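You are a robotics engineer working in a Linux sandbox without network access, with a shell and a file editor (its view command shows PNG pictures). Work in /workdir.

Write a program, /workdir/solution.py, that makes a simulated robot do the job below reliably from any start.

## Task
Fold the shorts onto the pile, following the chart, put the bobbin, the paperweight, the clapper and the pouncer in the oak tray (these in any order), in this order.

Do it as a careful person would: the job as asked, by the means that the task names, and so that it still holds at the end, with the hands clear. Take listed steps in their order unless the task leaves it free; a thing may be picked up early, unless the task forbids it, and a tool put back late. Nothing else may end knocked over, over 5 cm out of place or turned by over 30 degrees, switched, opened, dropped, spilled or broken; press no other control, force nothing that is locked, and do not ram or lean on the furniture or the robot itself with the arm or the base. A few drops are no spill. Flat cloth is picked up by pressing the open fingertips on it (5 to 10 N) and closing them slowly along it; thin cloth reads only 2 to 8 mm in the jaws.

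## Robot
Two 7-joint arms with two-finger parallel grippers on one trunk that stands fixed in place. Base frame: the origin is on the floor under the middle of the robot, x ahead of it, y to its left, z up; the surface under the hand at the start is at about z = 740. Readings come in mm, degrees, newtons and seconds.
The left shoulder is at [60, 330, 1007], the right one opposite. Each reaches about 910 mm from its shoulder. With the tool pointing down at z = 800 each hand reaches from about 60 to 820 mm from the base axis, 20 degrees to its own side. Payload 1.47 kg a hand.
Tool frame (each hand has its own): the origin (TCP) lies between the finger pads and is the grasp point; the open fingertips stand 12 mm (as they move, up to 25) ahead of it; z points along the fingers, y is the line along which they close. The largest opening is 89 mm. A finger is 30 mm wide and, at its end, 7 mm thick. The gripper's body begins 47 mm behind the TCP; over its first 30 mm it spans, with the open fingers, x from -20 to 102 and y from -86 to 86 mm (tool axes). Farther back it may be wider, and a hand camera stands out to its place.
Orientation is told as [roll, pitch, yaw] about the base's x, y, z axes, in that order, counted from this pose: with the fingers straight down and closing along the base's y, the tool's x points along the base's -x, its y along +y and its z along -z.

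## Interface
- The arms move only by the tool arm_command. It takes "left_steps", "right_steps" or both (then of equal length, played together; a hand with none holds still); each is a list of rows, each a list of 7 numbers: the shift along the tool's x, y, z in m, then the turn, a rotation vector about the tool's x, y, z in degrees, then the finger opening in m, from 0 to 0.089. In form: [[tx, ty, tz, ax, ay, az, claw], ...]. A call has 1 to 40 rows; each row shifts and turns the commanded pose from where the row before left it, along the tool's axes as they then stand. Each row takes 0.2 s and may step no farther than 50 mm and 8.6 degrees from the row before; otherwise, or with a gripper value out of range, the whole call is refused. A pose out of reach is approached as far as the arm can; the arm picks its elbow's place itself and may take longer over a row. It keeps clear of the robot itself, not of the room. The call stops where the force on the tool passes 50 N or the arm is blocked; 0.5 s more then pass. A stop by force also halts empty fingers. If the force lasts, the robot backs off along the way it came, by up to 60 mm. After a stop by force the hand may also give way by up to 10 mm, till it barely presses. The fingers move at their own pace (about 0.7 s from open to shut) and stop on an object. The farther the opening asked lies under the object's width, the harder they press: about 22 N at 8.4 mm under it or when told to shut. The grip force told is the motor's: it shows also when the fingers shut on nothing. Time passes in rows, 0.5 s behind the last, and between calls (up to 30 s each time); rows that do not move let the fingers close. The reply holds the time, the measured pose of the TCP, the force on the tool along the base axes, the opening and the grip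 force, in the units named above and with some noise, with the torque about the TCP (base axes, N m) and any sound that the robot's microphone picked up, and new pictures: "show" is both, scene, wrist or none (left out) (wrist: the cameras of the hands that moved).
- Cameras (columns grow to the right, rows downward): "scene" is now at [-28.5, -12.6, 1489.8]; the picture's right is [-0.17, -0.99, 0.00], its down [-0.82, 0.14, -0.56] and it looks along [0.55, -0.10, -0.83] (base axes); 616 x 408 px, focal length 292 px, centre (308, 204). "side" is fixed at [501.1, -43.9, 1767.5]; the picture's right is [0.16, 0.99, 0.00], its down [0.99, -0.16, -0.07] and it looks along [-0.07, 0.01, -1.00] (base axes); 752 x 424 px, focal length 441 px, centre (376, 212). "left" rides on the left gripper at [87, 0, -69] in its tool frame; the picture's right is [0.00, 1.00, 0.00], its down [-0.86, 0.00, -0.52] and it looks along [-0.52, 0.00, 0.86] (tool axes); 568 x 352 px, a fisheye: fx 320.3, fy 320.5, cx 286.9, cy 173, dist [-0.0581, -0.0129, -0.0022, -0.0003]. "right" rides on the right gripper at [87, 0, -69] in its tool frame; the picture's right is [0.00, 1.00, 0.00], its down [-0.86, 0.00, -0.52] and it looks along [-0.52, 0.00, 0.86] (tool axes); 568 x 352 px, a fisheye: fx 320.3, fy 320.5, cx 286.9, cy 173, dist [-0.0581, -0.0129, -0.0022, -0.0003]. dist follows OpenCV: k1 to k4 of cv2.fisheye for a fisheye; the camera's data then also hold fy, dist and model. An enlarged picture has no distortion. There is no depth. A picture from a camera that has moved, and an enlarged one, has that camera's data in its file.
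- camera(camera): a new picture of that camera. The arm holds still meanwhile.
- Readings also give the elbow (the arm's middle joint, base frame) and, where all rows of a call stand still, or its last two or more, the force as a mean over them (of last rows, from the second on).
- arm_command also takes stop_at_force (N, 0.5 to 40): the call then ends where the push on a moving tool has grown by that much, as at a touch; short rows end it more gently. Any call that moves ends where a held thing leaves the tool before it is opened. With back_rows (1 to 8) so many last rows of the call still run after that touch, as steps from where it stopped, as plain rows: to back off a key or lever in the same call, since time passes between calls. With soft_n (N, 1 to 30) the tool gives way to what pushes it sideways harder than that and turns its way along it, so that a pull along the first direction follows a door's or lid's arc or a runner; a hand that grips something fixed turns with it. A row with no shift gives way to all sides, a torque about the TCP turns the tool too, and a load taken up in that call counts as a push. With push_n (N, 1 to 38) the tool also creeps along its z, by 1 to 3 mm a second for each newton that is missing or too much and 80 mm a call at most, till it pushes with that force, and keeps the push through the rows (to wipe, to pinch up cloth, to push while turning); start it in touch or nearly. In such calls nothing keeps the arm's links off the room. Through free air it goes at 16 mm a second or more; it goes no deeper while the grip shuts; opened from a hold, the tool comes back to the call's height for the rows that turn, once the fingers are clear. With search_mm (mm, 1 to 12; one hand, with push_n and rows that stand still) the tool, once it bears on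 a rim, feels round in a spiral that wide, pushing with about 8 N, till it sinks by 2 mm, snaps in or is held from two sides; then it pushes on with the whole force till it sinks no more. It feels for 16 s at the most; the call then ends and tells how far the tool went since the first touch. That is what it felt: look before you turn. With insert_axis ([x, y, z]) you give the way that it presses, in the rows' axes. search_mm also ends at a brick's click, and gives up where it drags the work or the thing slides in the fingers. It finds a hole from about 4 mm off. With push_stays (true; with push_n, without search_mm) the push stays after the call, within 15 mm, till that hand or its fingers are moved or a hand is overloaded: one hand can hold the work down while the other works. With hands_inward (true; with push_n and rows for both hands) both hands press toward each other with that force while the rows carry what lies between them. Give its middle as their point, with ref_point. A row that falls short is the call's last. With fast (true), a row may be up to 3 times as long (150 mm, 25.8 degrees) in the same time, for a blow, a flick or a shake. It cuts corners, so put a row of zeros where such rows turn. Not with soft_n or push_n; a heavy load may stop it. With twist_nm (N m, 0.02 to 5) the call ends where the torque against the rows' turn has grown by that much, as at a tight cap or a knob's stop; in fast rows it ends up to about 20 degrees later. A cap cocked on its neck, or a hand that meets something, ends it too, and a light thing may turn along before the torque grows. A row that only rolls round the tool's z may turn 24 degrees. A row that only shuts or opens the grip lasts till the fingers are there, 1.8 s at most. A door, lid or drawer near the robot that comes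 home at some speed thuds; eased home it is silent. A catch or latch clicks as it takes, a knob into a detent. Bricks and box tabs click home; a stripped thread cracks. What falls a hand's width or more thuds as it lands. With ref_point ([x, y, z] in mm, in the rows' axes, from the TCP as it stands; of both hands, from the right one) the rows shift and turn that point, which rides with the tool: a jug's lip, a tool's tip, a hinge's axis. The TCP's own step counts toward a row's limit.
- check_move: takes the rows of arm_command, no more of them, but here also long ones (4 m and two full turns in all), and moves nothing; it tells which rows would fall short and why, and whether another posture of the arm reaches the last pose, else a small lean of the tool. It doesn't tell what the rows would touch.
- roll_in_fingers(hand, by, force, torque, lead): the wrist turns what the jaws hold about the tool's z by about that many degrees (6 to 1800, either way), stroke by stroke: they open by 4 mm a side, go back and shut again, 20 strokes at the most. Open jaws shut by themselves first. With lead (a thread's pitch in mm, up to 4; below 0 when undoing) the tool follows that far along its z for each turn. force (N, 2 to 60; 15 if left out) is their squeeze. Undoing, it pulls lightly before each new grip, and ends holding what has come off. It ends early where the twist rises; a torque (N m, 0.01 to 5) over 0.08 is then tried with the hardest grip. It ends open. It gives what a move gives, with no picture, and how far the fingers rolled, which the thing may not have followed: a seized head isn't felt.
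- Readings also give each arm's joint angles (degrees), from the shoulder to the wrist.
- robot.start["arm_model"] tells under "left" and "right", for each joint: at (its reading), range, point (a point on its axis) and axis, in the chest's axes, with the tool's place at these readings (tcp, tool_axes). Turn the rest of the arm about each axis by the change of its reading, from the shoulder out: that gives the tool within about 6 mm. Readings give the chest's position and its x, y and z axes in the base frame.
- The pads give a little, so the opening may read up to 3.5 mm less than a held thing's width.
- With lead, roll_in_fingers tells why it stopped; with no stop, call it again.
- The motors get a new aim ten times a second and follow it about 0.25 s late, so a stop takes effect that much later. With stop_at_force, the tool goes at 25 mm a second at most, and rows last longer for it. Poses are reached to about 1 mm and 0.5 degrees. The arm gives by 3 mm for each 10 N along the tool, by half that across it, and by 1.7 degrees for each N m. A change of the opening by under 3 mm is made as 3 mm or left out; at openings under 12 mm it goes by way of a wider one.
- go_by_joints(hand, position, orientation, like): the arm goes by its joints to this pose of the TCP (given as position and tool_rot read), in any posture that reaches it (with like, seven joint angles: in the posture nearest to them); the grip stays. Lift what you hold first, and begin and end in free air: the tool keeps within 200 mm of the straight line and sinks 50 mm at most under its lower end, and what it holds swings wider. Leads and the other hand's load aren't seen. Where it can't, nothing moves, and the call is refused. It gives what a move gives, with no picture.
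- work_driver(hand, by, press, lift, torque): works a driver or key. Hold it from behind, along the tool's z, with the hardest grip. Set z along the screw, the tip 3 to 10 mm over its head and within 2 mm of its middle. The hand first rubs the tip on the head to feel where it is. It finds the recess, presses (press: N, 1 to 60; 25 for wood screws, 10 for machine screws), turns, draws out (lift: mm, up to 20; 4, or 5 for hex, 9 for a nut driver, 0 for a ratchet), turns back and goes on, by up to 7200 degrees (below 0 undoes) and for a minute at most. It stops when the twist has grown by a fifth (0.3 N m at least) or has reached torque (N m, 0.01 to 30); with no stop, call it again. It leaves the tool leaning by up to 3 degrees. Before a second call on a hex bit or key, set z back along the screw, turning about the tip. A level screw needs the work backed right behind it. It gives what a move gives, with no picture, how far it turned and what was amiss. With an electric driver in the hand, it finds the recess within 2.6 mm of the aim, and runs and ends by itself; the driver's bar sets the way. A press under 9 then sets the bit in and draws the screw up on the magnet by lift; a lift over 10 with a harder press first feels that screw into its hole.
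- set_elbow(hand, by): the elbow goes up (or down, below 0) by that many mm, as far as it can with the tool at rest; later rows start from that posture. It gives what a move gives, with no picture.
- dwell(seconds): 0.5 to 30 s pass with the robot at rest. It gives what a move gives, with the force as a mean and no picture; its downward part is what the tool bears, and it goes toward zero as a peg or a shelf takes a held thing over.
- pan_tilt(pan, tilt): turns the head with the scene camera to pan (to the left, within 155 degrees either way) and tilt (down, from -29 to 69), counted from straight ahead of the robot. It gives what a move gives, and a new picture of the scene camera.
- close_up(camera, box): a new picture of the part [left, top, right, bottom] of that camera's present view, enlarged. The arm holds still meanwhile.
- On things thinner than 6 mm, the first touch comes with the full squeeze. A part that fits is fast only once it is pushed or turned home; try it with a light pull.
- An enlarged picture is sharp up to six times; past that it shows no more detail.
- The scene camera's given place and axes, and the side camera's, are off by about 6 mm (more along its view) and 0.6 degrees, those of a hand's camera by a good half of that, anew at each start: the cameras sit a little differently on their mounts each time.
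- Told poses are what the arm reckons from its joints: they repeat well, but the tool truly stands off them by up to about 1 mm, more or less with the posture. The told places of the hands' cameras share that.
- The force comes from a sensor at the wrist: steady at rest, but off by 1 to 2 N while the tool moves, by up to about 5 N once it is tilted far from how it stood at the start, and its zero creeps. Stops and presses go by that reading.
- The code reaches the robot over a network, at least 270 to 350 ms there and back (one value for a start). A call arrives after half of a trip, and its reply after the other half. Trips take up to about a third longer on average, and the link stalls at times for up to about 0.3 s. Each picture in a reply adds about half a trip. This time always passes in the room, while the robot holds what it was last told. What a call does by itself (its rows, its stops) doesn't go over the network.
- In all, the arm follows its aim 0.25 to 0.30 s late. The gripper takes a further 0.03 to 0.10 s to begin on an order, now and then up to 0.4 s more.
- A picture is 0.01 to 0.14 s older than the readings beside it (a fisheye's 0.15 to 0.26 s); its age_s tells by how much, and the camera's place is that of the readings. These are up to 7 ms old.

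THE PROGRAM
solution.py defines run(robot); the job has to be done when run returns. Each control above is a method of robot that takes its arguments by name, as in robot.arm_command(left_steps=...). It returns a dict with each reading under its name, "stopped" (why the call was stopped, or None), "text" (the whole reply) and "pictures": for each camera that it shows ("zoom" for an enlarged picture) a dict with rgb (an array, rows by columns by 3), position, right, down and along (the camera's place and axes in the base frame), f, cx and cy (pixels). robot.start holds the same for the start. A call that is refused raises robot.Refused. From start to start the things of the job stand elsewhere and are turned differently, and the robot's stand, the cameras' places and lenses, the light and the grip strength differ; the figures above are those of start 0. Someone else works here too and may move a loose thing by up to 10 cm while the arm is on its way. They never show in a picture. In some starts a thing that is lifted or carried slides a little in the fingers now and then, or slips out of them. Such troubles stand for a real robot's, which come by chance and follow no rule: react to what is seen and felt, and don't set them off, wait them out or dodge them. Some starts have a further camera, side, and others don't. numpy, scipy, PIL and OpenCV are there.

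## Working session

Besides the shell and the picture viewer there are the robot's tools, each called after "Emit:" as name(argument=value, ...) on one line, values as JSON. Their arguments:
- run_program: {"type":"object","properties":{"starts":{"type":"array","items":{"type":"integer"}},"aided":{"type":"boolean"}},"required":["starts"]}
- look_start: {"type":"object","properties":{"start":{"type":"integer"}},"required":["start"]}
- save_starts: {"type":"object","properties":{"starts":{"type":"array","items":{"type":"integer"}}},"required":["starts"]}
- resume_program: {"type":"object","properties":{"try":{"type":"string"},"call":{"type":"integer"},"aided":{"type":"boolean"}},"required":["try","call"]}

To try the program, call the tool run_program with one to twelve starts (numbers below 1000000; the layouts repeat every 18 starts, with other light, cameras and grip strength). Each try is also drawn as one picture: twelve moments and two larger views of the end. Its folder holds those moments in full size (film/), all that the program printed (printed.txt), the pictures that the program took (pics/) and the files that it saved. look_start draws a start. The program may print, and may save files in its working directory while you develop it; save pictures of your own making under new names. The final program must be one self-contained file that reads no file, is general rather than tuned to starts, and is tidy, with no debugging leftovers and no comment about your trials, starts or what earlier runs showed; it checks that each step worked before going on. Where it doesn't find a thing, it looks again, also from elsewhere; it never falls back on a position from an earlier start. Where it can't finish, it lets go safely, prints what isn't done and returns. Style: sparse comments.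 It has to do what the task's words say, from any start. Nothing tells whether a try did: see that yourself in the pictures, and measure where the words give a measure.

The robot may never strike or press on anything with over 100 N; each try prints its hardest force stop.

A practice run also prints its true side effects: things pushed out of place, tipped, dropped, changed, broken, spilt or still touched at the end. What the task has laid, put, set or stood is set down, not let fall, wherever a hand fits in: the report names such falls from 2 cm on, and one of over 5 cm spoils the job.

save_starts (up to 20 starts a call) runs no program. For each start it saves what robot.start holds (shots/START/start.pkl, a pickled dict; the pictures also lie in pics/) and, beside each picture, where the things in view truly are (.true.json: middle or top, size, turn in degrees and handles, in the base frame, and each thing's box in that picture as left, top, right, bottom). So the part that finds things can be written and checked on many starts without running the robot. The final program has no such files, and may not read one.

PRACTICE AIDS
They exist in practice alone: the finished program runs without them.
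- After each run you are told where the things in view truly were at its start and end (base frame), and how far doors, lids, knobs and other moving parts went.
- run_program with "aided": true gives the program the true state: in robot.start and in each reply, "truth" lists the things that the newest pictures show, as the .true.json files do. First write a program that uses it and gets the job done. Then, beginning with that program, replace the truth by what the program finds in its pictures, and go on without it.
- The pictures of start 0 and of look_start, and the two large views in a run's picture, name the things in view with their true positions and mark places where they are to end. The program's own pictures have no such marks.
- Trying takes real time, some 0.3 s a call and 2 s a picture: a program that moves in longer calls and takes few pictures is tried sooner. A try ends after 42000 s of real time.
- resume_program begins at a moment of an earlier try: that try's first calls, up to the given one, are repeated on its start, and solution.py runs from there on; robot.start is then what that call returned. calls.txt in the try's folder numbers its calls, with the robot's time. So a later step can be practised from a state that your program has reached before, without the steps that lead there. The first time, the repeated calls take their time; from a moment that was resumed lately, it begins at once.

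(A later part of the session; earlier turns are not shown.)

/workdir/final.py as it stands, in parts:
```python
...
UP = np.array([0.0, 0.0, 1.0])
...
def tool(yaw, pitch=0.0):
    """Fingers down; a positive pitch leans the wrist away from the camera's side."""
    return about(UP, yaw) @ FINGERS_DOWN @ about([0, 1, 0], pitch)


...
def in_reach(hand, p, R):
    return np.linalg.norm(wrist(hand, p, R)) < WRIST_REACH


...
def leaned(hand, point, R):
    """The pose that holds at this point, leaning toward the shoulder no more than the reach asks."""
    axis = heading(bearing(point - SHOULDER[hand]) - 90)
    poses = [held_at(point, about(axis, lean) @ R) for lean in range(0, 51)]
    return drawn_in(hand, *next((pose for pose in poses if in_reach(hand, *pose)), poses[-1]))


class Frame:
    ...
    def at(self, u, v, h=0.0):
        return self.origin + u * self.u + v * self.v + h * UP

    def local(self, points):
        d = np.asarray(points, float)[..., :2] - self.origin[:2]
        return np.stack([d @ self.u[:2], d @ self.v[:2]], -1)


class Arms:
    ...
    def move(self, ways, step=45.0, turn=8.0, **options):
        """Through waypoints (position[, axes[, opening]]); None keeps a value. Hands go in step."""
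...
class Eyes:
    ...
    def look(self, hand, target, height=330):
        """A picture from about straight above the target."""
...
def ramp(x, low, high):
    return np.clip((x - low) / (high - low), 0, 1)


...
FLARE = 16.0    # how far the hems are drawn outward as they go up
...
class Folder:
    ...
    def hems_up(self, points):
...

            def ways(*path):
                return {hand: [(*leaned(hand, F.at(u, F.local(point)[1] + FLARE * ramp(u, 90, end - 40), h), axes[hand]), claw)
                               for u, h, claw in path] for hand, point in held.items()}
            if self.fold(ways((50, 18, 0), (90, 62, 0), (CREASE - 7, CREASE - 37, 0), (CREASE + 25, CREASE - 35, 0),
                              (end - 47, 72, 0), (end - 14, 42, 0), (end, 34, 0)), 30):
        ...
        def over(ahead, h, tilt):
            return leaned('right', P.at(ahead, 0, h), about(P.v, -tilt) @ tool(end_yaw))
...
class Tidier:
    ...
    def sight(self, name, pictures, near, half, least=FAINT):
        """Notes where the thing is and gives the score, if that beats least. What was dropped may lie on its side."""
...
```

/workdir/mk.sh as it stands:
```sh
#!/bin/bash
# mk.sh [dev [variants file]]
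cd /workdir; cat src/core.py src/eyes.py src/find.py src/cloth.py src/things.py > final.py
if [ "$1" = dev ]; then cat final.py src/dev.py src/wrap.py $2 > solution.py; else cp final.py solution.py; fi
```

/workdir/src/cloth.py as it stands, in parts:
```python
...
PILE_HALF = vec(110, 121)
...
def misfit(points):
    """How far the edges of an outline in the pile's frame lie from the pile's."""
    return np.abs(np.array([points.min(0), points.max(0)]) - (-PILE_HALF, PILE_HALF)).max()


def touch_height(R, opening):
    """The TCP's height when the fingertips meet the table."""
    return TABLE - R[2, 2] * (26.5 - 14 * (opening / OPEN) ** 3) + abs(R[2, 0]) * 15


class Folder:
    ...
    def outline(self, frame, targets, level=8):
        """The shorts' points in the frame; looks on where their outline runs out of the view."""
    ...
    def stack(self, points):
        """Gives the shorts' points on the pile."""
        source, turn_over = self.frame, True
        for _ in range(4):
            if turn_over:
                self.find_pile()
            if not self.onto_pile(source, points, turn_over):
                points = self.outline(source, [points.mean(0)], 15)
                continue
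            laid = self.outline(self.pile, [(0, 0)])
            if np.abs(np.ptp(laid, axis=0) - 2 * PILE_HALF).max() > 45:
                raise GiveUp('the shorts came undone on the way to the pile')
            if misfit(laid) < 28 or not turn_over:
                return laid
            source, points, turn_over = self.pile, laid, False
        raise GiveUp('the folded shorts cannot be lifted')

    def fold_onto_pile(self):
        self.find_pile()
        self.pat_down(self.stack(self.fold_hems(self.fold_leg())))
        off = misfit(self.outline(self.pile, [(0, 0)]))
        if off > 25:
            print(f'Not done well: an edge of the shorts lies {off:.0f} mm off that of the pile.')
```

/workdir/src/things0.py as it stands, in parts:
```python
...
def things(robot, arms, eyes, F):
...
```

```bash
cd /workdir && python3 - <<'E'
import re
s=open('src/cloth.py').read()
s=s.replace("if misfit(laid) < 28 or not turn_over:","if misfit(laid) < 25 or not turn_over:")
old=s[s.index("        off = misfit(self.outline(self.pile, [(0, 0)]))"):]
new="""        laid = self.outline(self.pile, [(0, 0)])
        off = max(misfit(laid), missize(laid))
        if off > 25:
            print(f'Not done neatly: the folded shorts are {off:.0f} mm off the edges or the size of the pile.')
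"""
s=s.replace(old,new)
s=s.replace("if np.abs(np.ptp(laid, axis=0) - 2 * PILE_HALF).max() > 45:","if missize(laid) > 45:")
s=s.replace('''def touch_height(R, opening):''','''def missize(points):
    return np.abs(np.ptp(points, axis=0) - 2 * PILE_HALF).max()


def touch_height(R, opening):''')
open('src/cloth.py','w').write(s)
E
./mk.sh; awk 'length>120{print FILENAME": "FNR": "length": "$0}' src/core.py src/eyes.py src/find.py src/cloth.py src/things.py
python3 - <<'E'
import ast,collections,re
src=open('/workdir/solution.py').read()
t=ast.parse(src)
names=[]
for n in ast.walk(t):
    if isinstance(n,(ast.FunctionDef,ast.ClassDef)): names.append(n.name)
for n in t.body:
    if isinstance(n,ast.Assign):
        for x in ast.walk(n.targets[0]):
            if isinstance(x,ast.Name): names.append(x.id)
for n in names:
    c=len(re.findall(r'\b'+n+r'\b',src))
    if c<2: print('unused',n)
attrs=collections.Counter(re.findall(r'\.(\w+)',src))
for a in set(re.findall(r'self\.(\w+)',src)):
    if attrs[a]<2: print('attr once',a)
E
```

```text
src/cloth.py: 68: 123:             pictures.append(self.eyes.look('right', elsewhere.pop(0) if points is None else frame.at(*cut[len(cut) // 2])))
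src/cloth.py: 120: 131:             ways[hand] = [(p + 2 * UP, None, 40), (p + 5 * UP,), (p + 8 * UP,), (p + 18 * UP + 4 * out,), (p + 45 * UP + 8 * out,)]
src/cloth.py: 135: 125:         pitch = next((a for a in range(30) if in_reach('left', hem_corner + 20 * F.u + 30 * UP, tool(F.angle + 155, a))), 30)
src/cloth.py: 152: 132:                        + [held_at(F.at(14, v, h), about(F.u, -roll) @ tool(F.angle + yaw, lean)) for v, h, yaw, lean, roll in left],
src/cloth.py: 171: 125:         arms.move({hand: way[at::-1] + [(begun[hand][0] + 5 * UP, begun[hand][1])] for hand, way in ways.items()}, step=step)
src/cloth.py: 187: 127:                 return {hand: [(*leaned(hand, F.at(u, F.local(point)[1] + FLARE * ramp(u, 90, end - 40), h), axes[hand]), claw)
src/things.py: 52: 122:                     scores[name] = self.sight(name, pictures, self.places[name].origin, 110, scores[name]) or scores[name]
attr once slide_leg
attr once free_spot
attr once find_dropped
attr once pat_down
attr once check_tray
attr once take_up
attr once pull_clear
attr once measure
attr once onto_pile
attr once fold_hems
attr once leg_on_leg
attr once move_to_tray
attr once fold_leg
attr once fell_short
attr once hems_up
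```

```bash
cd /workdir && python3 - <<'E'
def rep(s,a,b):
    assert s.count(a)==1,a
    return s.replace(a,b)
s=open('src/cloth.py').read()
s=rep(s,"""            pictures.append(self.eyes.look('right', elsewhere.pop(0) if points is None else frame.at(*cut[len(cut) // 2])))
""","""            target = elsewhere.pop(0) if points is None else frame.at(*cut[len(cut) // 2])
            pictures.append(self.eyes.look('right', target))
""")
s=rep(s,"""(p + 8 * UP,), (p + 18 * UP + 4 * out,), (p + 45 * UP + 8 * out,)]""","""(p + 8 * UP,),
                          (p + 18 * UP + 4 * out,), (p + 45 * UP + 8 * out,)]""")
s=rep(s,"""        pitch = next((a for a in range(30) if in_reach('left', hem_corner + 20 * F.u + 30 * UP, tool(F.angle + 155, a))), 30)
""","""        farthest = hem_corner + 20 * F.u + 30 * UP
        pitch = next((a for a in range(30) if in_reach('left', farthest, tool(F.angle + 155, a))), 30)
""")
s=rep(s,"""tool(F.angle + yaw, lean)) for v, h, yaw, lean, roll in left],""","""tool(F.angle + yaw, lean))
                          for v, h, yaw, lean, roll in left],""")
s=rep(s,"""        arms.move({hand: way[at::-1] + [(begun[hand][0] + 5 * UP, begun[hand][1])] for hand, way in ways.items()}, step=step)
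""","""        arms.move({hand: ways[hand][at::-1] + [(p + 5 * UP, R)] for hand, (p, R) in begun.items()}, step=step)
""")
s=rep(s,"""            def ways(*path):
                return {hand: [(*leaned(hand, F.at(u, F.local(point)[1] + FLARE * ramp(u, 90, end - 40), h), axes[hand]), claw)
                               for u, h, claw in path] for hand, point in held.items()}
""","""            def over(hand, u, h):
                return leaned(hand, F.at(u, F.local(held[hand])[1] + FLARE * ramp(u, 90, end - 40), h), axes[hand])

            def ways(*path):
                return {hand: [(*over(hand, u, h), claw) for u, h, claw in path] for hand in held}
""")
open('src/cloth.py','w').write(s)
s=open('src/things.py').read()
s=rep(s,"""                    scores[name] = self.sight(name, pictures, self.places[name].origin, 110, scores[name]) or scores[name]
""","""                    last = self.places[name].origin
                    scores[name] = self.sight(name, pictures, last, 110, scores[name]) or scores[name]
""")
open('src/things.py','w').write(s)
E
./mk.sh dev src/empty.py && timeout 500 python3 tf.py 0 7 2>&1 | tail -15; ./mk.sh; awk 'length>120' solution.py; python3 -c "import solution"; grep -n "truth\|open(\|pickle" solution.py; cmp solution.py final.py
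```

```text
0 [ 303. -200.] t 331 calls 155 gap 149 39 y 371 28 J7 157 [] 
7 [ 403. -250.] t 332 calls 155 gap 149 39 y 354 78 J7 151 [] 
```

Emit:
run_program(starts=[108,109,110,111,112,113,114,115,116,117,118,119])

```text
start 108: the program ran to its end; ended at 296 s after 161 calls; force stops 0; side effects: none; picture: runs/028_start108/film.png
truly, at the start (base frame, mm): blue shorts middle [484.0, -200.0, 743.0], its own corners (two of the hem, then the upper outer ends) [[303.0, 40.0, 748.0], [303.0, -440.0, 748.0], [667.0, -348.0, 748.0], [666.0, -55.0, 752.0]], the middle of its top edge [667.0, -200.0, 742.0], 100% lying open; bobbin middle [323.0, 106.0, 760.0], turned 94.0 degrees; hem tray top [582.0, 120.0, 744.0], turned -99.0 degrees; paperweight middle [443.0, 154.0, 758.0], turned 97.0 degrees; clapper middle [441.0, 274.0, 756.0], turned -105.0 degrees; pouncer middle [415.0, 81.0, 753.0], turned -82.0 degrees; oak tray middle [582.0, 120.0, 752.0], turned -99.0 degrees
truly, at the end (base frame, mm): blue shorts middle [479.0, -581.0, 781.0], its own corners (two of the hem, then the upper outer ends) [[509.0, -701.0, 772.0], [522.0, -716.0, 771.0], [567.0, -636.0, 772.0], [583.0, -638.0, 788.0]], the middle of its top edge [605.0, -504.0, 776.0], 30% lying open; bobbin middle [551.0, 177.0, 764.0], turned 119.0 degrees; hem tray top [582.0, 120.0, 744.0], turned -98.0 degrees; paperweight middle [580.0, 127.0, 762.0], turned 113.0 degrees; clapper middle [570.0, 70.0, 760.0], turned 173.0 degrees; pouncer middle [631.0, 168.0, 757.0], turned -98.0 degrees; oak tray middle [582.0, 120.0, 752.0], turned -98.0 degrees; folded grey shorts middle [497.0, -600.0, 763.0], turned -100.0 degrees; folded grey shorts middle [496.0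, -588.0, 747.0], turned -102.0 degrees

start 109: the program ran to its end; ended at 328 s after 186 calls; force stops 0; side effects: none; picture: runs/028_start109/film.png
truly, at the start (base frame, mm): blue shorts middle [434.0, -250.0, 743.0], its own corners (two of the hem, then the upper outer ends) [[253.0, -10.0, 748.0], [253.0, -490.0, 748.0], [617.0, -398.0, 748.0], [616.0, -105.0, 752.0]], the middle of its top edge [617.0, -250.0, 742.0], 100% lying open; bobbin middle [446.0, 242.0, 760.0], turned -55.0 degrees; hem tray top [539.0, 93.0, 744.0], turned -95.0 degrees; paperweight middle [258.0, 30.0, 758.0], turned -90.0 degrees; clapper middle [298.0, 309.0, 756.0], turned 156.0 degrees; pouncer middle [391.0, 156.0, 753.0], turned -107.0 degrees; oak tray middle [539.0, 93.0, 752.0], turned -95.0 degrees; folding chart middle [767.0, -268.0, 873.0], turned -78.0 degrees
truly, at the end (base frame, mm): blue shorts middle [449.0, -639.0, 781.0], its own corners (two of the hem, then the upper outer ends) [[463.0, -710.0, 772.0], [545.0, -745.0, 780.0], [551.0, -654.0, 772.0], [568.0, -646.0, 786.0]], the middle of its top edge [530.0, -520.0, 773.0], 31% lying open; bobbin middle [505.0, 151.0, 764.0], turned -47.0 degrees; hem tray top [539.0, 95.0, 744.0], turned -95.0 degrees; paperweight middle [541.0, 101.0, 762.0], turned -40.0 degrees; clapper middle [539.0, 43.0, 760.0], turned 175.0 degrees; pouncer middle [586.0, 146.0, 757.0], turned -96.0 degrees; oak tray middle [539.0, 95.0, 752.0], turned -95.0 degrees; folding chart middle [767.0, -268.0, 873.0], turned -78.0 degrees; folded grey shorts middle [472.0, -652.0, 763.0], turned -73.0 degrees; folded grey shorts middle [464.0, -644.0, 747.0], turned -76.0 degrees

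start 110: the program ran to its end; ended at 302 s after 161 calls; force stops 0; side effects: none; picture: runs/028_start110/film.png
truly, at the start (base frame, mm): blue shorts middle [584.0, -250.0, 743.0], its own corners (two of the hem, then the upper outer ends) [[403.0, -10.0, 748.0], [403.0, -490.0, 748.0], [767.0, -398.0, 748.0], [766.0, -105.0, 752.0]], the middle of its top edge [767.0, -250.0, 742.0], 100% lying open; bobbin middle [426.0, 171.0, 760.0], turned 2.0 degrees; hem tray top [678.0, 69.0, 744.0], turned -83.0 degrees; paperweight middle [584.0, 249.0, 758.0], turned 89.0 degrees; clapper middle [453.0, 265.0, 756.0], turned 145.0 degrees; pouncer middle [501.0, 56.0, 753.0], turned 24.0 degrees; oak tray middle [678.0, 69.0, 752.0], turned -83.0 degrees
truly, at the end (base frame, mm): blue shorts middle [585.0, -652.0, 781.0], its own corners (two of the hem, then the upper outer ends) [[640.0, -745.0, 776.0], [666.0, -761.0, 779.0], [685.0, -691.0, 776.0], [702.0, -673.0, 788.0]], the middle of its top edge [689.0, -552.0, 772.0], 31% lying open; bobbin middle [633.0, 114.0, 764.0], turned 33.0 degrees; hem tray top [679.0, 68.0, 744.0], turned -83.0 degrees; paperweight middle [679.0, 73.0, 762.0], turned 105.0 degrees; clapper middle [686.0, 15.0, 760.0], turned -174.0 degrees; pouncer middle [712.0, 128.0, 757.0], turned 93.0 degrees; oak tray middle [679.0, 68.0, 752.0], turned -83.0 degrees

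start 111: the program ran to its end; ended at 310 s after 161 calls; force stops 0; side effects: none; picture: runs/028_start111/film.png
truly, at the start (base frame, mm): blue shorts middle [434.0, -250.0, 743.0], its own corners (two of the hem, then the upper outer ends) [[253.0, -10.0, 748.0], [253.0, -490.0, 748.0], [617.0, -398.0, 748.0], [616.0, -105.0, 752.0]], the middle of its top edge [617.0, -250.0, 742.0], 100% lying open; bobbin middle [378.0, 143.0, 760.0], turned 88.0 degrees; hem tray top [540.0, 141.0, 744.0], turned -84.0 degrees; paperweight middle [282.0, 30.0, 758.0], turned 72.0 degrees; clapper middle [318.0, 250.0, 756.0], turned 100.0 degrees; pouncer middle [386.0, 30.0, 753.0], turned -114.0 degrees; oak tray middle [540.0, 141.0, 752.0], turned -84.0 degrees; folding chart middle [747.0, -139.0, 873.0], turned -89.0 degrees
truly, at the end (base frame, mm): blue shorts middle [406.0, -645.0, 782.0], its own corners (two of the hem, then the upper outer ends) [[451.0, -745.0, 774.0], [460.0, -770.0, 767.0], [495.0, -694.0, 772.0], [522.0, -689.0, 788.0]], the middle of its top edge [521.0, -562.0, 772.0], 31% lying open; bobbin middle [491.0, 188.0, 764.0], turned 126.0 degrees; hem tray top [540.0, 142.0, 744.0], turned -83.0 degrees; paperweight middle [533.0, 148.0, 762.0], turned 132.0 degrees; clapper middle [547.0, 91.0, 760.0], turned -173.0 degrees; pouncer middle [568.0, 200.0, 757.0], turned -83.0 degrees; oak tray middle [540.0, 142.0, 752.0], turned -83.0 degrees; folding chart middle [747.0, -139.0, 873.0], turned -89.0 degrees; folded grey shorts middle [415.0, -662.0, 763.0], turned -99.0 degrees; folded grey shorts middle [413.0, -652.0, 747.0], turned -101.0 degrees

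start 112: the program ran to its end; ended at 314 s after 166 calls; force stops 0; side effects: none; picture: runs/028_start112/film.png
truly, at the start (base frame, mm): blue shorts middle [584.0, -250.0, 743.0], its own corners (two of the hem, then the upper outer ends) [[403.0, -10.0, 748.0], [403.0, -490.0, 748.0], [767.0, -397.0, 748.0], [766.0, -105.0, 752.0]], the middle of its top edge [767.0, -250.0, 742.0], 100% lying open; bobbin middle [463.0, 47.0, 760.0], turned -86.0 degrees; hem tray top [742.0, 126.0, 744.0], turned -79.0 degrees; paperweight middle [511.0, 117.0, 758.0], turned 116.0 degrees; clapper middle [550.0, 228.0, 756.0], turned -106.0 degrees; pouncer middle [555.0, 22.0, 753.0], turned -65.0 degrees; oak tray middle [742.0, 126.0, 752.0], turned -79.0 degrees
truly, at the end (base frame, mm): blue shorts middle [709.0, -651.0, 783.0], its own corners (two of the hem, then the upper outer ends) [[733.0, -739.0, 776.0], [732.0, -781.0, 773.0], [775.0, -730.0, 772.0], [800.0, -733.0, 790.0]], the middle of its top edge [844.0, -620.0, 772.0], 30% lying open; bobbin middle [693.0, 174.0, 764.0], turned -40.0 degrees; hem tray top [742.0, 129.0, 744.0], turned -78.0 degrees; paperweight middle [743.0, 133.0, 762.0], turned 153.0 degrees; clapper middle [750.0, 77.0, 760.0], turned -169.0 degrees; pouncer middle [772.0, 192.0, 757.0], turned -78.0 degrees; oak tray middle [742.0, 129.0, 752.0], turned -78.0 degrees

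start 113: the program ran to its end; ended at 332 s after 181 calls; force stops 0; side effects: none; picture: runs/028_start113/film.png
truly, at the start (base frame, mm): blue shorts middle [434.0, -200.0, 743.0], its own corners (two of the hem, then the upper outer ends) [[253.0, 40.0, 748.0], [253.0, -440.0, 748.0], [617.0, -348.0, 748.0], [616.0, -55.0, 752.0]], the middle of its top edge [617.0, -200.0, 742.0], 100% lying open; bobbin middle [433.0, 58.0, 760.0], turned 95.0 degrees; hem tray top [587.0, 152.0, 744.0], turned -102.0 degrees; paperweight middle [354.0, 246.0, 758.0], turned -18.0 degrees; clapper middle [276.0, 143.0, 756.0], turned -56.0 degrees; pouncer middle [278.0, 247.0, 753.0], turned -2.0 degrees; oak tray middle [587.0, 152.0, 752.0], turned -102.0 degrees
truly, at the end (base frame, mm): blue shorts middle [525.0, -541.0, 782.0], its own corners (two of the hem, then the upper outer ends) [[590.0, -640.0, 772.0], [606.0, -646.0, 773.0], [620.0, -578.0, 772.0], [643.0, -572.0, 786.0]], the middle of its top edge [630.0, -439.0, 776.0], 30% lying open; bobbin middle [558.0, 211.0, 764.0], turned 118.0 degrees; hem tray top [588.0, 153.0, 744.0], turned -102.0 degrees; paperweight middle [588.0, 158.0, 762.0], turned -14.0 degrees; clapper middle [578.0, 101.0, 760.0], turned -11.0 degrees; pouncer middle [639.0, 197.0, 757.0], turned 79.0 degrees; oak tray middle [588.0, 153.0, 752.0], turned -102.0 degrees; folded grey shorts middle [535.0, -554.0, 763.0], turned -87.0 degrees; folded grey shorts middle [531.0, -555.0, 747.0], turned -89.0 degrees; folding chart middle [808.0, -287.0, 873.0], turned -89.0 degrees

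start 114: the program ran to its end; ended at 320 s after 169 calls; force stops 0; side effects: none; picture: runs/028_start114/film.png
truly, at the start (base frame, mm): blue shorts middle [484.0, -100.0, 743.0], its own corners (two of the hem, then the upper outer ends) [[303.0, 140.0, 748.0], [303.0, -340.0, 748.0], [667.0, -248.0, 748.0], [666.0, 45.0, 752.0]], the middle of its top edge [667.0, -100.0, 742.0], 100% lying open; bobbin middle [385.0, 346.0, 760.0], turned -13.0 degrees; hem tray top [636.0, 225.0, 744.0], turned 13.0 degrees; paperweight middle [486.0, 402.0, 758.0], turned -41.0 degrees; clapper middle [315.0, 399.0, 756.0], turned 79.0 degrees; pouncer middle [443.0, 270.0, 753.0], turned 169.0 degrees
truly, at the end (base frame, mm): blue shorts middle [486.0, -492.0, 781.0], its own corners (two of the hem, then the upper outer ends) [[543.0, -587.0, 772.0], [566.0, -599.0, 775.0], [603.0, -517.0, 771.0], [608.0, -512.0, 787.0]], the middle of its top edge [589.0, -377.0, 785.0], 32% lying open; bobbin middle [574.0, 248.0, 764.0], turned -4.0 degrees; hem tray top [634.0, 228.0, 744.0], turned 12.0 degrees; paperweight middle [629.0, 259.0, 762.0], turned -38.0 degrees; clapper middle [641.0, 195.0, 760.0], turned 10.0 degrees; pouncer middle [682.0, 269.0, 757.0], turned 102.0 degrees; folded grey shorts middle [490.0, -506.0, 763.0], turned -81.0 degrees; folded grey shorts middle [488.0, -503.0, 747.0], turned -84.0 degrees; oak tray middle [634.0, 228.0, 752.0], turned 12.0 degrees; folding chart middle [841.0, -208.0, 873.0], turned -93.0 degrees

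start 115: the program ran to its end; ended at 338 s after 172 calls; force stops 0; side effects: none; picture: runs/028_start115/film.png
truly, at the start (base frame, mm): blue shorts middle [584.0, -250.0, 743.0], its own corners (two of the hem, then the upper outer ends) [[403.0, -10.0, 748.0], [403.0, -490.0, 748.0], [767.0, -397.0, 748.0], [766.0, -105.0, 752.0]], the middle of its top edge [767.0, -250.0, 742.0], 100% lying open; bobbin middle [444.0, 203.0, 760.0], turned -3.0 degrees; hem tray top [727.0, 127.0, 744.0], turned -64.0 degrees; paperweight middle [532.0, 128.0, 758.0], turned -161.0 degrees; clapper middle [434.0, 72.0, 756.0], turned 127.0 degrees; pouncer middle [544.0, 266.0, 753.0], turned 119.0 degrees
truly, at the end (base frame, mm): blue shorts middle [611.0, -639.0, 781.0], its own corners (two of the hem, then the upper outer ends) [[649.0, -723.0, 772.0], [674.0, -766.0, 755.0], [702.0, -696.0, 774.0], [725.0, -676.0, 784.0]], the middle of its top edge [727.0, -563.0, 772.0], 31% lying open; bobbin middle [669.0, 153.0, 764.0], turned 59.0 degrees; hem tray top [727.0, 127.0, 744.0], turned -64.0 degrees; paperweight middle [722.0, 128.0, 762.0], turned -111.0 degrees; clapper middle [749.0, 77.0, 760.0], turned -156.0 degrees; pouncer middle [743.0, 191.0, 757.0], turned 115.0 degrees; oak tray middle [727.0, 127.0, 752.0], turned -64.0 degrees

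start 116: the program ran to its end; ended at 342 s after 178 calls; force stops 0; side effects: none; picture: runs/028_start116/film.png
truly, at the start (base frame, mm): blue shorts middle [534.0, -250.0, 743.0], its own corners (two of the hem, then the upper outer ends) [[353.0, -10.0, 748.0], [353.0, -490.0, 748.0], [717.0, -398.0, 748.0], [716.0, -105.0, 752.0]], the middle of its top edge [717.0, -250.0, 742.0], 100% lying open; bobbin middle [368.0, 228.0, 760.0], turned -150.0 degrees; hem tray top [629.0, 81.0, 744.0], turned -102.0 degrees; paperweight middle [459.0, 57.0, 758.0], turned -20.0 degrees; clapper middle [413.0, 149.0, 756.0], turned 168.0 degrees; pouncer middle [473.0, 280.0, 753.0], turned 14.0 degrees; oak tray middle [629.0, 81.0, 752.0], turned -102.0 degrees
truly, at the end (base frame, mm): blue shorts middle [579.0, -609.0, 783.0], its own corners (two of the hem, then the upper outer ends) [[607.0, -670.0, 772.0], [662.0, -688.0, 768.0], [689.0, -634.0, 762.0], [700.0, -638.0, 780.0]], the middle of its top edge [685.0, -498.0, 787.0], 30% lying open; bobbin middle [603.0, 144.0, 764.0], turned -143.0 degrees; hem tray top [630.0, 84.0, 744.0], turned -101.0 degrees; paperweight middle [632.0, 92.0, 762.0], turned 3.0 degrees; clapper middle [621.0, 35.0, 760.0], turned 168.0 degrees; pouncer middle [682.0, 131.0, 757.0], turned 79.0 degrees; oak tray middle [630.0, 84.0, 752.0], turned -101.0 degrees; folded grey shorts middle [569.0, -623.0, 763.0], turned -88.0 degrees; folded grey shorts middle [565.0, -623.0, 747.0], turned -91.0 degrees

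start 117: the program ran to its end; ended at 316 s after 163 calls; force stops 0; side effects: none; picture: runs/028_start117/film.png
truly, at the start (base frame, mm): blue shorts middle [584.0, -250.0, 743.0], its own corners (two of the hem, then the upper outer ends) [[403.0, -10.0, 748.0], [403.0, -490.0, 748.0], [767.0, -397.0, 748.0], [766.0, -105.0, 752.0]], the middle of its top edge [767.0, -250.0, 742.0], 100% lying open; bobbin middle [615.0, 217.0, 760.0], turned 84.0 degrees; hem tray top [758.0, 95.0, 744.0], turned -101.0 degrees; paperweight middle [543.0, 128.0, 758.0], turned -93.0 degrees; clapper middle [431.0, 162.0, 756.0], turned 104.0 degrees; pouncer middle [498.0, 23.0, 753.0], turned -18.0 degrees; oak tray middle [758.0, 95.0, 752.0], turned -101.0 degrees
truly, at the end (base frame, mm): blue shorts middle [610.0, -654.0, 781.0], its own corners (two of the hem, then the upper outer ends) [[688.0, -725.0, 781.0], [734.0, -719.0, 769.0], [716.0, -641.0, 772.0], [727.0, -626.0, 787.0]], the middle of its top edge [658.0, -512.0, 775.0], 32% lying open; bobbin middle [731.0, 153.0, 764.0], turned 86.0 degrees; hem tray top [759.0, 95.0, 744.0], turned -101.0 degrees; paperweight middle [761.0, 101.0, 762.0], turned -80.0 degrees; clapper middle [752.0, 44.0, 760.0], turned 169.0 degrees; pouncer middle [811.0, 140.0, 757.0], turned 78.0 degrees

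start 118: the program ran to its end; ended at 315 s after 165 calls; force stops 0; side effects: none; picture: runs/028_start118/film.png
truly, at the start (base frame, mm): blue shorts middle [434.0, -250.0, 743.0], its own corners (two of the hem, then the upper outer ends) [[253.0, -10.0, 748.0], [253.0, -490.0, 748.0], [617.0, -398.0, 748.0], [616.0, -105.0, 752.0]], the middle of its top edge [617.0, -250.0, 742.0], 100% lying open; bobbin middle [292.0, 184.0, 760.0], turned -69.0 degrees; hem tray top [528.0, 114.0, 744.0], turned -84.0 degrees; paperweight middle [375.0, 146.0, 758.0], turned 171.0 degrees; clapper middle [282.0, 78.0, 756.0], turned 121.0 degrees; pouncer middle [390.0, 65.0, 753.0], turned -93.0 degrees; oak tray middle [528.0, 114.0, 752.0], turned -84.0 degrees; folding chart middle [731.0, -186.0, 873.0], turned -89.0 degrees
truly, at the end (base frame, mm): blue shorts middle [390.0, -660.0, 781.0], its own corners (two of the hem, then the upper outer ends) [[463.0, -753.0, 772.0], [477.0, -772.0, 768.0], [488.0, -692.0, 772.0], [511.0, -681.0, 783.0]], the middle of its top edge [490.0, -550.0, 776.0], 31% lying open; bobbin middle [484.0, 164.0, 764.0], turned -30.0 degrees; hem tray top [527.0, 116.0, 744.0], turned -83.0 degrees; paperweight middle [527.0, 123.0, 762.0], turned -151.0 degrees; clapper middle [534.0, 64.0, 760.0], turned -173.0 degrees; pouncer middle [564.0, 175.0, 757.0], turned -84.0 degrees; oak tray middle [527.0, 116.0, 752.0], turned -83.0 degrees; folding chart middle [731.0, -186.0, 873.0], turned -89.0 degrees; folded grey shorts middle [400.0, -672.0, 763.0], turned -87.0 degrees; folded grey shorts middle [396.0, -674.0, 747.0], turned -90.0 degrees

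start 119: the program ran to its end; ended at 319 s after 168 calls; force stops 0; side effects: none; picture: runs/028_start119/film.png
truly, at the start (base frame, mm): blue shorts middle [534.0, -250.0, 743.0], its own corners (two of the hem, then the upper outer ends) [[353.0, -10.0, 748.0], [353.0, -490.0, 748.0], [717.0, -398.0, 748.0], [716.0, -105.0, 752.0]], the middle of its top edge [717.0, -250.0, 742.0], 100% lying open; bobbin middle [508.0, 250.0, 760.0], turned 10.0 degrees; hem tray top [650.0, 83.0, 744.0], turned -105.0 degrees; paperweight middle [501.0, 153.0, 758.0], turned 173.0 degrees; clapper middle [395.0, 170.0, 756.0], turned 23.0 degrees; pouncer middle [391.0, 15.0, 753.0], turned -95.0 degrees; oak tray middle [650.0, 83.0, 752.0], turned -105.0 degrees
truly, at the end (base frame, mm): blue shorts middle [530.0, -651.0, 782.0], its own corners (two of the hem, then the upper outer ends) [[563.0, -764.0, 772.0], [598.0, -774.0, 774.0], [617.0, -700.0, 772.0], [632.0, -697.0, 785.0]], the middle of its top edge [646.0, -564.0, 776.0], 30% lying open; bobbin middle [630.0, 151.0, 764.0], turned 5.0 degrees; hem tray top [653.0, 89.0, 744.0], turned -105.0 degrees; paperweight middle [655.0, 97.0, 762.0], turned -177.0 degrees; clapper middle [646.0, 38.0, 760.0], turned -15.0 degrees; pouncer middle [708.0, 132.0, 757.0], turned -105.0 degrees; oak tray middle [653.0, 89.0, 752.0], turned -105.0 degrees; folded grey shorts middle [544.0, -664.0, 763.0], turned -92.0 degrees; folded grey shorts middle [540.0, -661.0, 747.0], turned -95.0 degrees
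```

```bash
cd /workdir; cat fin.py; ls runs/028_start108 runs/028_start108/pics runs/028_start108/film; cat runs/028_start108/pics/*_right.json | head -40; for d in runs/028_*; do echo $d $(cat $d/printed.txt); done; grep -n "camera" runs/028_start108/calls.txt | head -30
```

```text
import sys,glob,re
from ov import *
exec(open('src/cloth.py').read().split('class Folder')[0])
# final top views: python3 fin.py RUN [n n n]
run=sys.argv[1]; ims=[]
for n in sys.argv[2:] or sorted((d.split('start')[-1] for d in glob.glob(f'runs/{run}_start*')),key=int):
    d=f'runs/{run}_start{n}'; L=open(d+'/log.txt').read().split('\n')
    ks=[int(l.split()[0][1:]) for l in L if ' right truth' in l]
    i=max(k for k,l in enumerate(L) if '> outline' in l); j=max(k for k,l in enumerate(L[:i]) if ' arm_c' in l and ' w=8' not in l)
    ks=[int(l.split()[0][1:]) for l in L[j:i] if ' right truth' in l]
    T=sorted([t for t in pickle.load(open(sorted(glob.glob(d+'/v*_right.pkl'))[0],'rb'))['truth'] if 'grey' in t['name']],key=lambda t:-t['centre'][2])[0]
    PP=[pic(f'{d}/v{k:03d}_right.pkl') for k in ks]; ps=[p for p,_ in PP]; t=[t for t in PP[-1][1]['truth'] if t['name']=='blue shorts'][0]
    U=Frame(vec(*T['centre'][:2],740),T['yaw']+90); v=TopView(ps,U,160,42)
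    im=np.clip(v.rgb[::-1,::-1,::-1]**0.75*300,0,255).astype(np.uint8).copy()
    cv2.rectangle(im,(160-121,160-110),(160+121,160+110),(0,0,255),1)
    c=U.local(t['own_corners']+[t['neck']])
    for u,w in c: cv2.circle(im,(int(160-w),int(160-u)),3,(0,255,255),1)
    cv2.putText(im,f"{n} z{t['top_z']:.0f}",(3,14),0,0.5,(0,0,200),1); ims.append(im)
    pts=blue_outline(ps,U,38)[0]; f2=[l for l in L if '> outline' in l][-2].split('[')
    print(n,L[0][4:].replace("'",''),pts.min(0),pts.max(0),np.ptp(pts,axis=0),t['top_z'],'f2',f2[1][:-2].split(),f2[2][:-2].split())
cv2.imwrite('view/s.png',mont(ims,4))
runs/028_start108:
calls.txt
film
film.png
pics
printed.txt
solution.py

runs/028_start108/film:
00_0s.png
01_11s.png
02_30s.png
03_56s.png
04_73s.png
05_93s.png
06_113s.png
07_143s.png
08_169s.png
09_214s.png
10_254s.png
11_296s.png

runs/028_start108/pics:
000_left.json
000_left.png
000_right.json
000_right.png
000_scene.json
000_scene.png
000_side.json
000_side.png
004_scene.json
004_scene.png
006_right.json
006_right.png
007_scene.json
007_scene.png
009_right.json
009_right.png
011_right.json
011_right.png
014_right.json
014_right.png
024_right.json
024_right.png
027_right.json
027_right.png
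029_right.json
029_right.png
045_right.json
045_right.png
048_right.json
048_right.png
068_right.json
068_right.png
071_right.json
071_right.png
073_right.json
073_right.png
085_right.json
085_right.png
103_right.json
103_right.png
108_left.json
108_left.png
110_left.json
110_left.png
112_left.json
112_left.png
115_left.json
115_left.png
118_left.json
118_left.png
120_left.json
120_left.png
134_left.json
134_left.png
138_left.json
138_left.png
140_left.json
140_left.png
153_left.json
153_left.png
157_left.json
157_left.png
159_left.json
159_left.png
172_left.json
172_left.png
176_left.json
176_left.png
178_left.json
178_left.png
191_left.json
191_left.png
{"position": [341.2, -177.9, 1141.4], "right": [-0.0029, 1.0, -0.0008], "down": [0.8551, 0.0029, 0.5184], "along": [0.5184, 0.0009, -0.8551], "f": 320.3, "cx": 286.9, "cy": 173.0, "fy": 320.5, "dist": [-0.0581, -0.0129, -0.0022, -0.0003], "model": "fisheye", "age_s": 0.163}{"position": [484.0, -581.3, 1131.3], "right": [-0.5114, -0.8594, 0.0014], "down": [-0.8483, 0.5051, 0.1592], "along": [-0.1375, 0.0803, -0.9872], "f": 320.3, "cx": 286.9, "cy": 173.0, "fy": 320.5, "dist": [-0.0581, -0.0129, -0.0022, -0.0003], "model": "fisheye", "age_s": 0.181}{"position": [566.4, -210.7, 1070.0], "right": [0.2277, -0.9737, 0.0024], "down": [-0.9608, -0.2242, 0.1625], "along": [-0.1577, -0.0392, -0.9867], "f": 320.3, "cx": 286.9, "cy": 173.0, "fy": 320.5, "dist": [-0.0581, -0.0129, -0.0022, -0.0003], "model": "fisheye", "age_s": 0.184}{"position": [424.1, -186.5, 1069.7], "right": [0.3674, -0.9301, 0.0032], "down": [-0.8644, -0.3402, 0.3703], "along": [-0.3432, -0.1388, -0.9289], "f": 320.3, "cx": 286.9, "cy": 173.0, "fy": 320.5, "dist": [-0.0581, -0.0129, -0.0022, -0.0003], "model": "fisheye", "age_s": 0.189}{"position": [400.2, -421.5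, 1070.2], "right": [-0.2605, -0.9655, 0.0011], "down": [-0.8663, 0.2342, 0.4413], "along": [-0.4262, 0.114, -0.8974], "f": 320.3, "cx": 286.9, "cy": 173.0, "fy": 320.5, "dist": [-0.0581, -0.0129, -0.0022, -0.0003], "model": "fisheye", "age_s": 0.189}{"position": [567.0, -233.8, 1069.5], "right": [0.1862, -0.9826, 0.0053], "down": [-0.97, -0.1828, 0.1604], "along": [-0.1566, -0.0351, -0.987], "f": 320.3, "cx": 286.9, "cy": 173.0, "fy": 320.5, "dist": [-0.0581, -0.0129, -0.0022, -0.0003], "model": "fisheye", "age_s": 0.194}{"position": [420.5, -189.0, 1070.3], "right": [0.3611, -0.9325, 0.0037], "down": [-0.8608, -0.3319, 0.3859], "along": [-0.3586, -0.1425, -0.9225], "f": 320.3, "cx": 286.9, "cy": 173.0, "fy": 320.5, "dist": [-0.0581, -0.0129, -0.0022, -0.0003], "model": "fisheye", "age_s": 0.195}{"position": [423.3, -84.5, 1070.2], "right": [0.5578, -0.8299, 0.0054], "down": [-0.8199, -0.55, 0.1591], "along": [-0.1291, -0.0932, -0.9872], "f": 320.3, "cx": 286.9, "cy": 173.0, "fy": 320.5, "dist": [-0.0581, -0.0129, -0.0022, -0.0003], "model": "fisheye", "age_s": 0.191}{"position": [557.0, -97.3, 1070.3], "right": [0.4248, -0.9053, 0.0035], "down": [-0.8936, -0.4187, 0.162], "along": [-0.1453, -0.0718, -0.9868], "f": 320.3, "cx": 286.9, "cy": 173.0, "fy": 320.5, "dist": [-0.0581, -0.0129, -0.0022, -0.0003], "model": "fisheye", "age_s": 0.182}{"position": [389.8, -75.8, 1070.1], "right": [0.6072, -0.7945, 0.0059], "down": [-0.7728, -0.5888, 0.2369], "along": [-0.1847, -0.1484, -0.9716], "f": 320.3, "cx": 286.9, "cy": 173.0, "fy": 320.5, "dist": [-0.0581, -0.0129, -0.0022, -0.0003], "model": "fisheye", "age_s": 0.194}{"position": [527.3, -93.8, 1070.0], "right": [0.45, -0.893, 0.0045], "down": [-0.882, -0.4437, 0.1583], "along": [-0.1394, -0.0752, -0.9874], "f": 320.3, "cx":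 286.9, "cy": 173.0, "fy": 320.5, "dist": [-0.0581, -0.0129, -0.0022, -0.0003], "model": "fisheye", "age_s": 0.189}{"position": [613.6, -23.4, 1069.4], "right": [0.4867, -0.8736, 0.0037], "down": [-0.8627, -0.4799, 0.1593], "along": [-0.1374, -0.0808, -0.9872], "f": 320.3, "cx": 286.9, "cy": 173.0, "fy": 320.5, "dist": [-0.0581, -0.0129, -0.0022, -0.0003], "model": "fisheye", "age_s": 0.17}{"position": [484.0, -586.5, 1131.1], "right": [-0.5184, -0.8552, 0.0013], "down": [-0.8441, 0.5119, 0.1598], "along": [-0.1374, 0.0818, -0.9872], "f": 320.3, "cx": 286.9, "cy": 173.0, "fy": 320.5, "dist": [-0.0581, -0.0129, -0.0022, -0.0003], "model": "fisheye", "age_s": 0.188}{"position": [484.4, -588.0, 1101.4], "right": [-0.5246, -0.8514, 0.003], "down": [-0.8404, 0.5184, 0.158], "along": [-0.1361, 0.0804, -0.9874], "f": 320.3, "cx": 286.9, "cy": 173.0, "fy": 320.5, "dist": [-0.0581, -0.0129, -0.0022, -0.0003], "model": "fisheye", "age_s": 0.183}{"position": [485.0, -588.3, 1100.8], "right": [-0.5212, -0.8535, -0.0016], "down": [-0.8426, 0.5141, 0.1609], "along": [-0.1365, 0.0852, -0.9869], "f": 320.3, "cx": 286.9, "cy": 173.0, "fy": 320.5, "dist": [-0.0581, -0.0129, -0.0022, -0.0003], "model": "fisheye", "age_s": 0.19}runs/028_start108
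runs/028_start109
runs/028_start110
runs/028_start111
runs/028_start112
runs/028_start113
runs/028_start114
runs/028_start115
runs/028_start116
runs/028_start117
runs/028_start118
runs/028_start119
3:3 5.6 s camera
5:5 10.1 s camera
6:6 10.8 s camera
8:8 13.5 s camera
10:10 15.6 s camera
12:12 18.4 s camera
20:20 34.0 s camera
22:22 36.0 s camera
24:24 38.5 s camera
36:36 67.1 s camera
38:38 69.4 s camera
53:53 102.6 s camera
55:55 105.7 s camera
57:57 109.6 s camera
66:66 138.3 s camera
81:81 164.2 s camera
85:85 169.5 s camera
87:87 171.8 s camera
89:89 174.3 s camera
91:91 181.0 s camera
94:94 185.8 s camera
96:96 187.8 s camera
108:108 210.3 s camera
111:111 214.8 s camera
113:113 216.7 s camera
125:125 238.1 s camera
128:128 242.1 s camera
130:130 243.9 s camera
142:142 265.1 s camera
145:145 269.4 s camera
```

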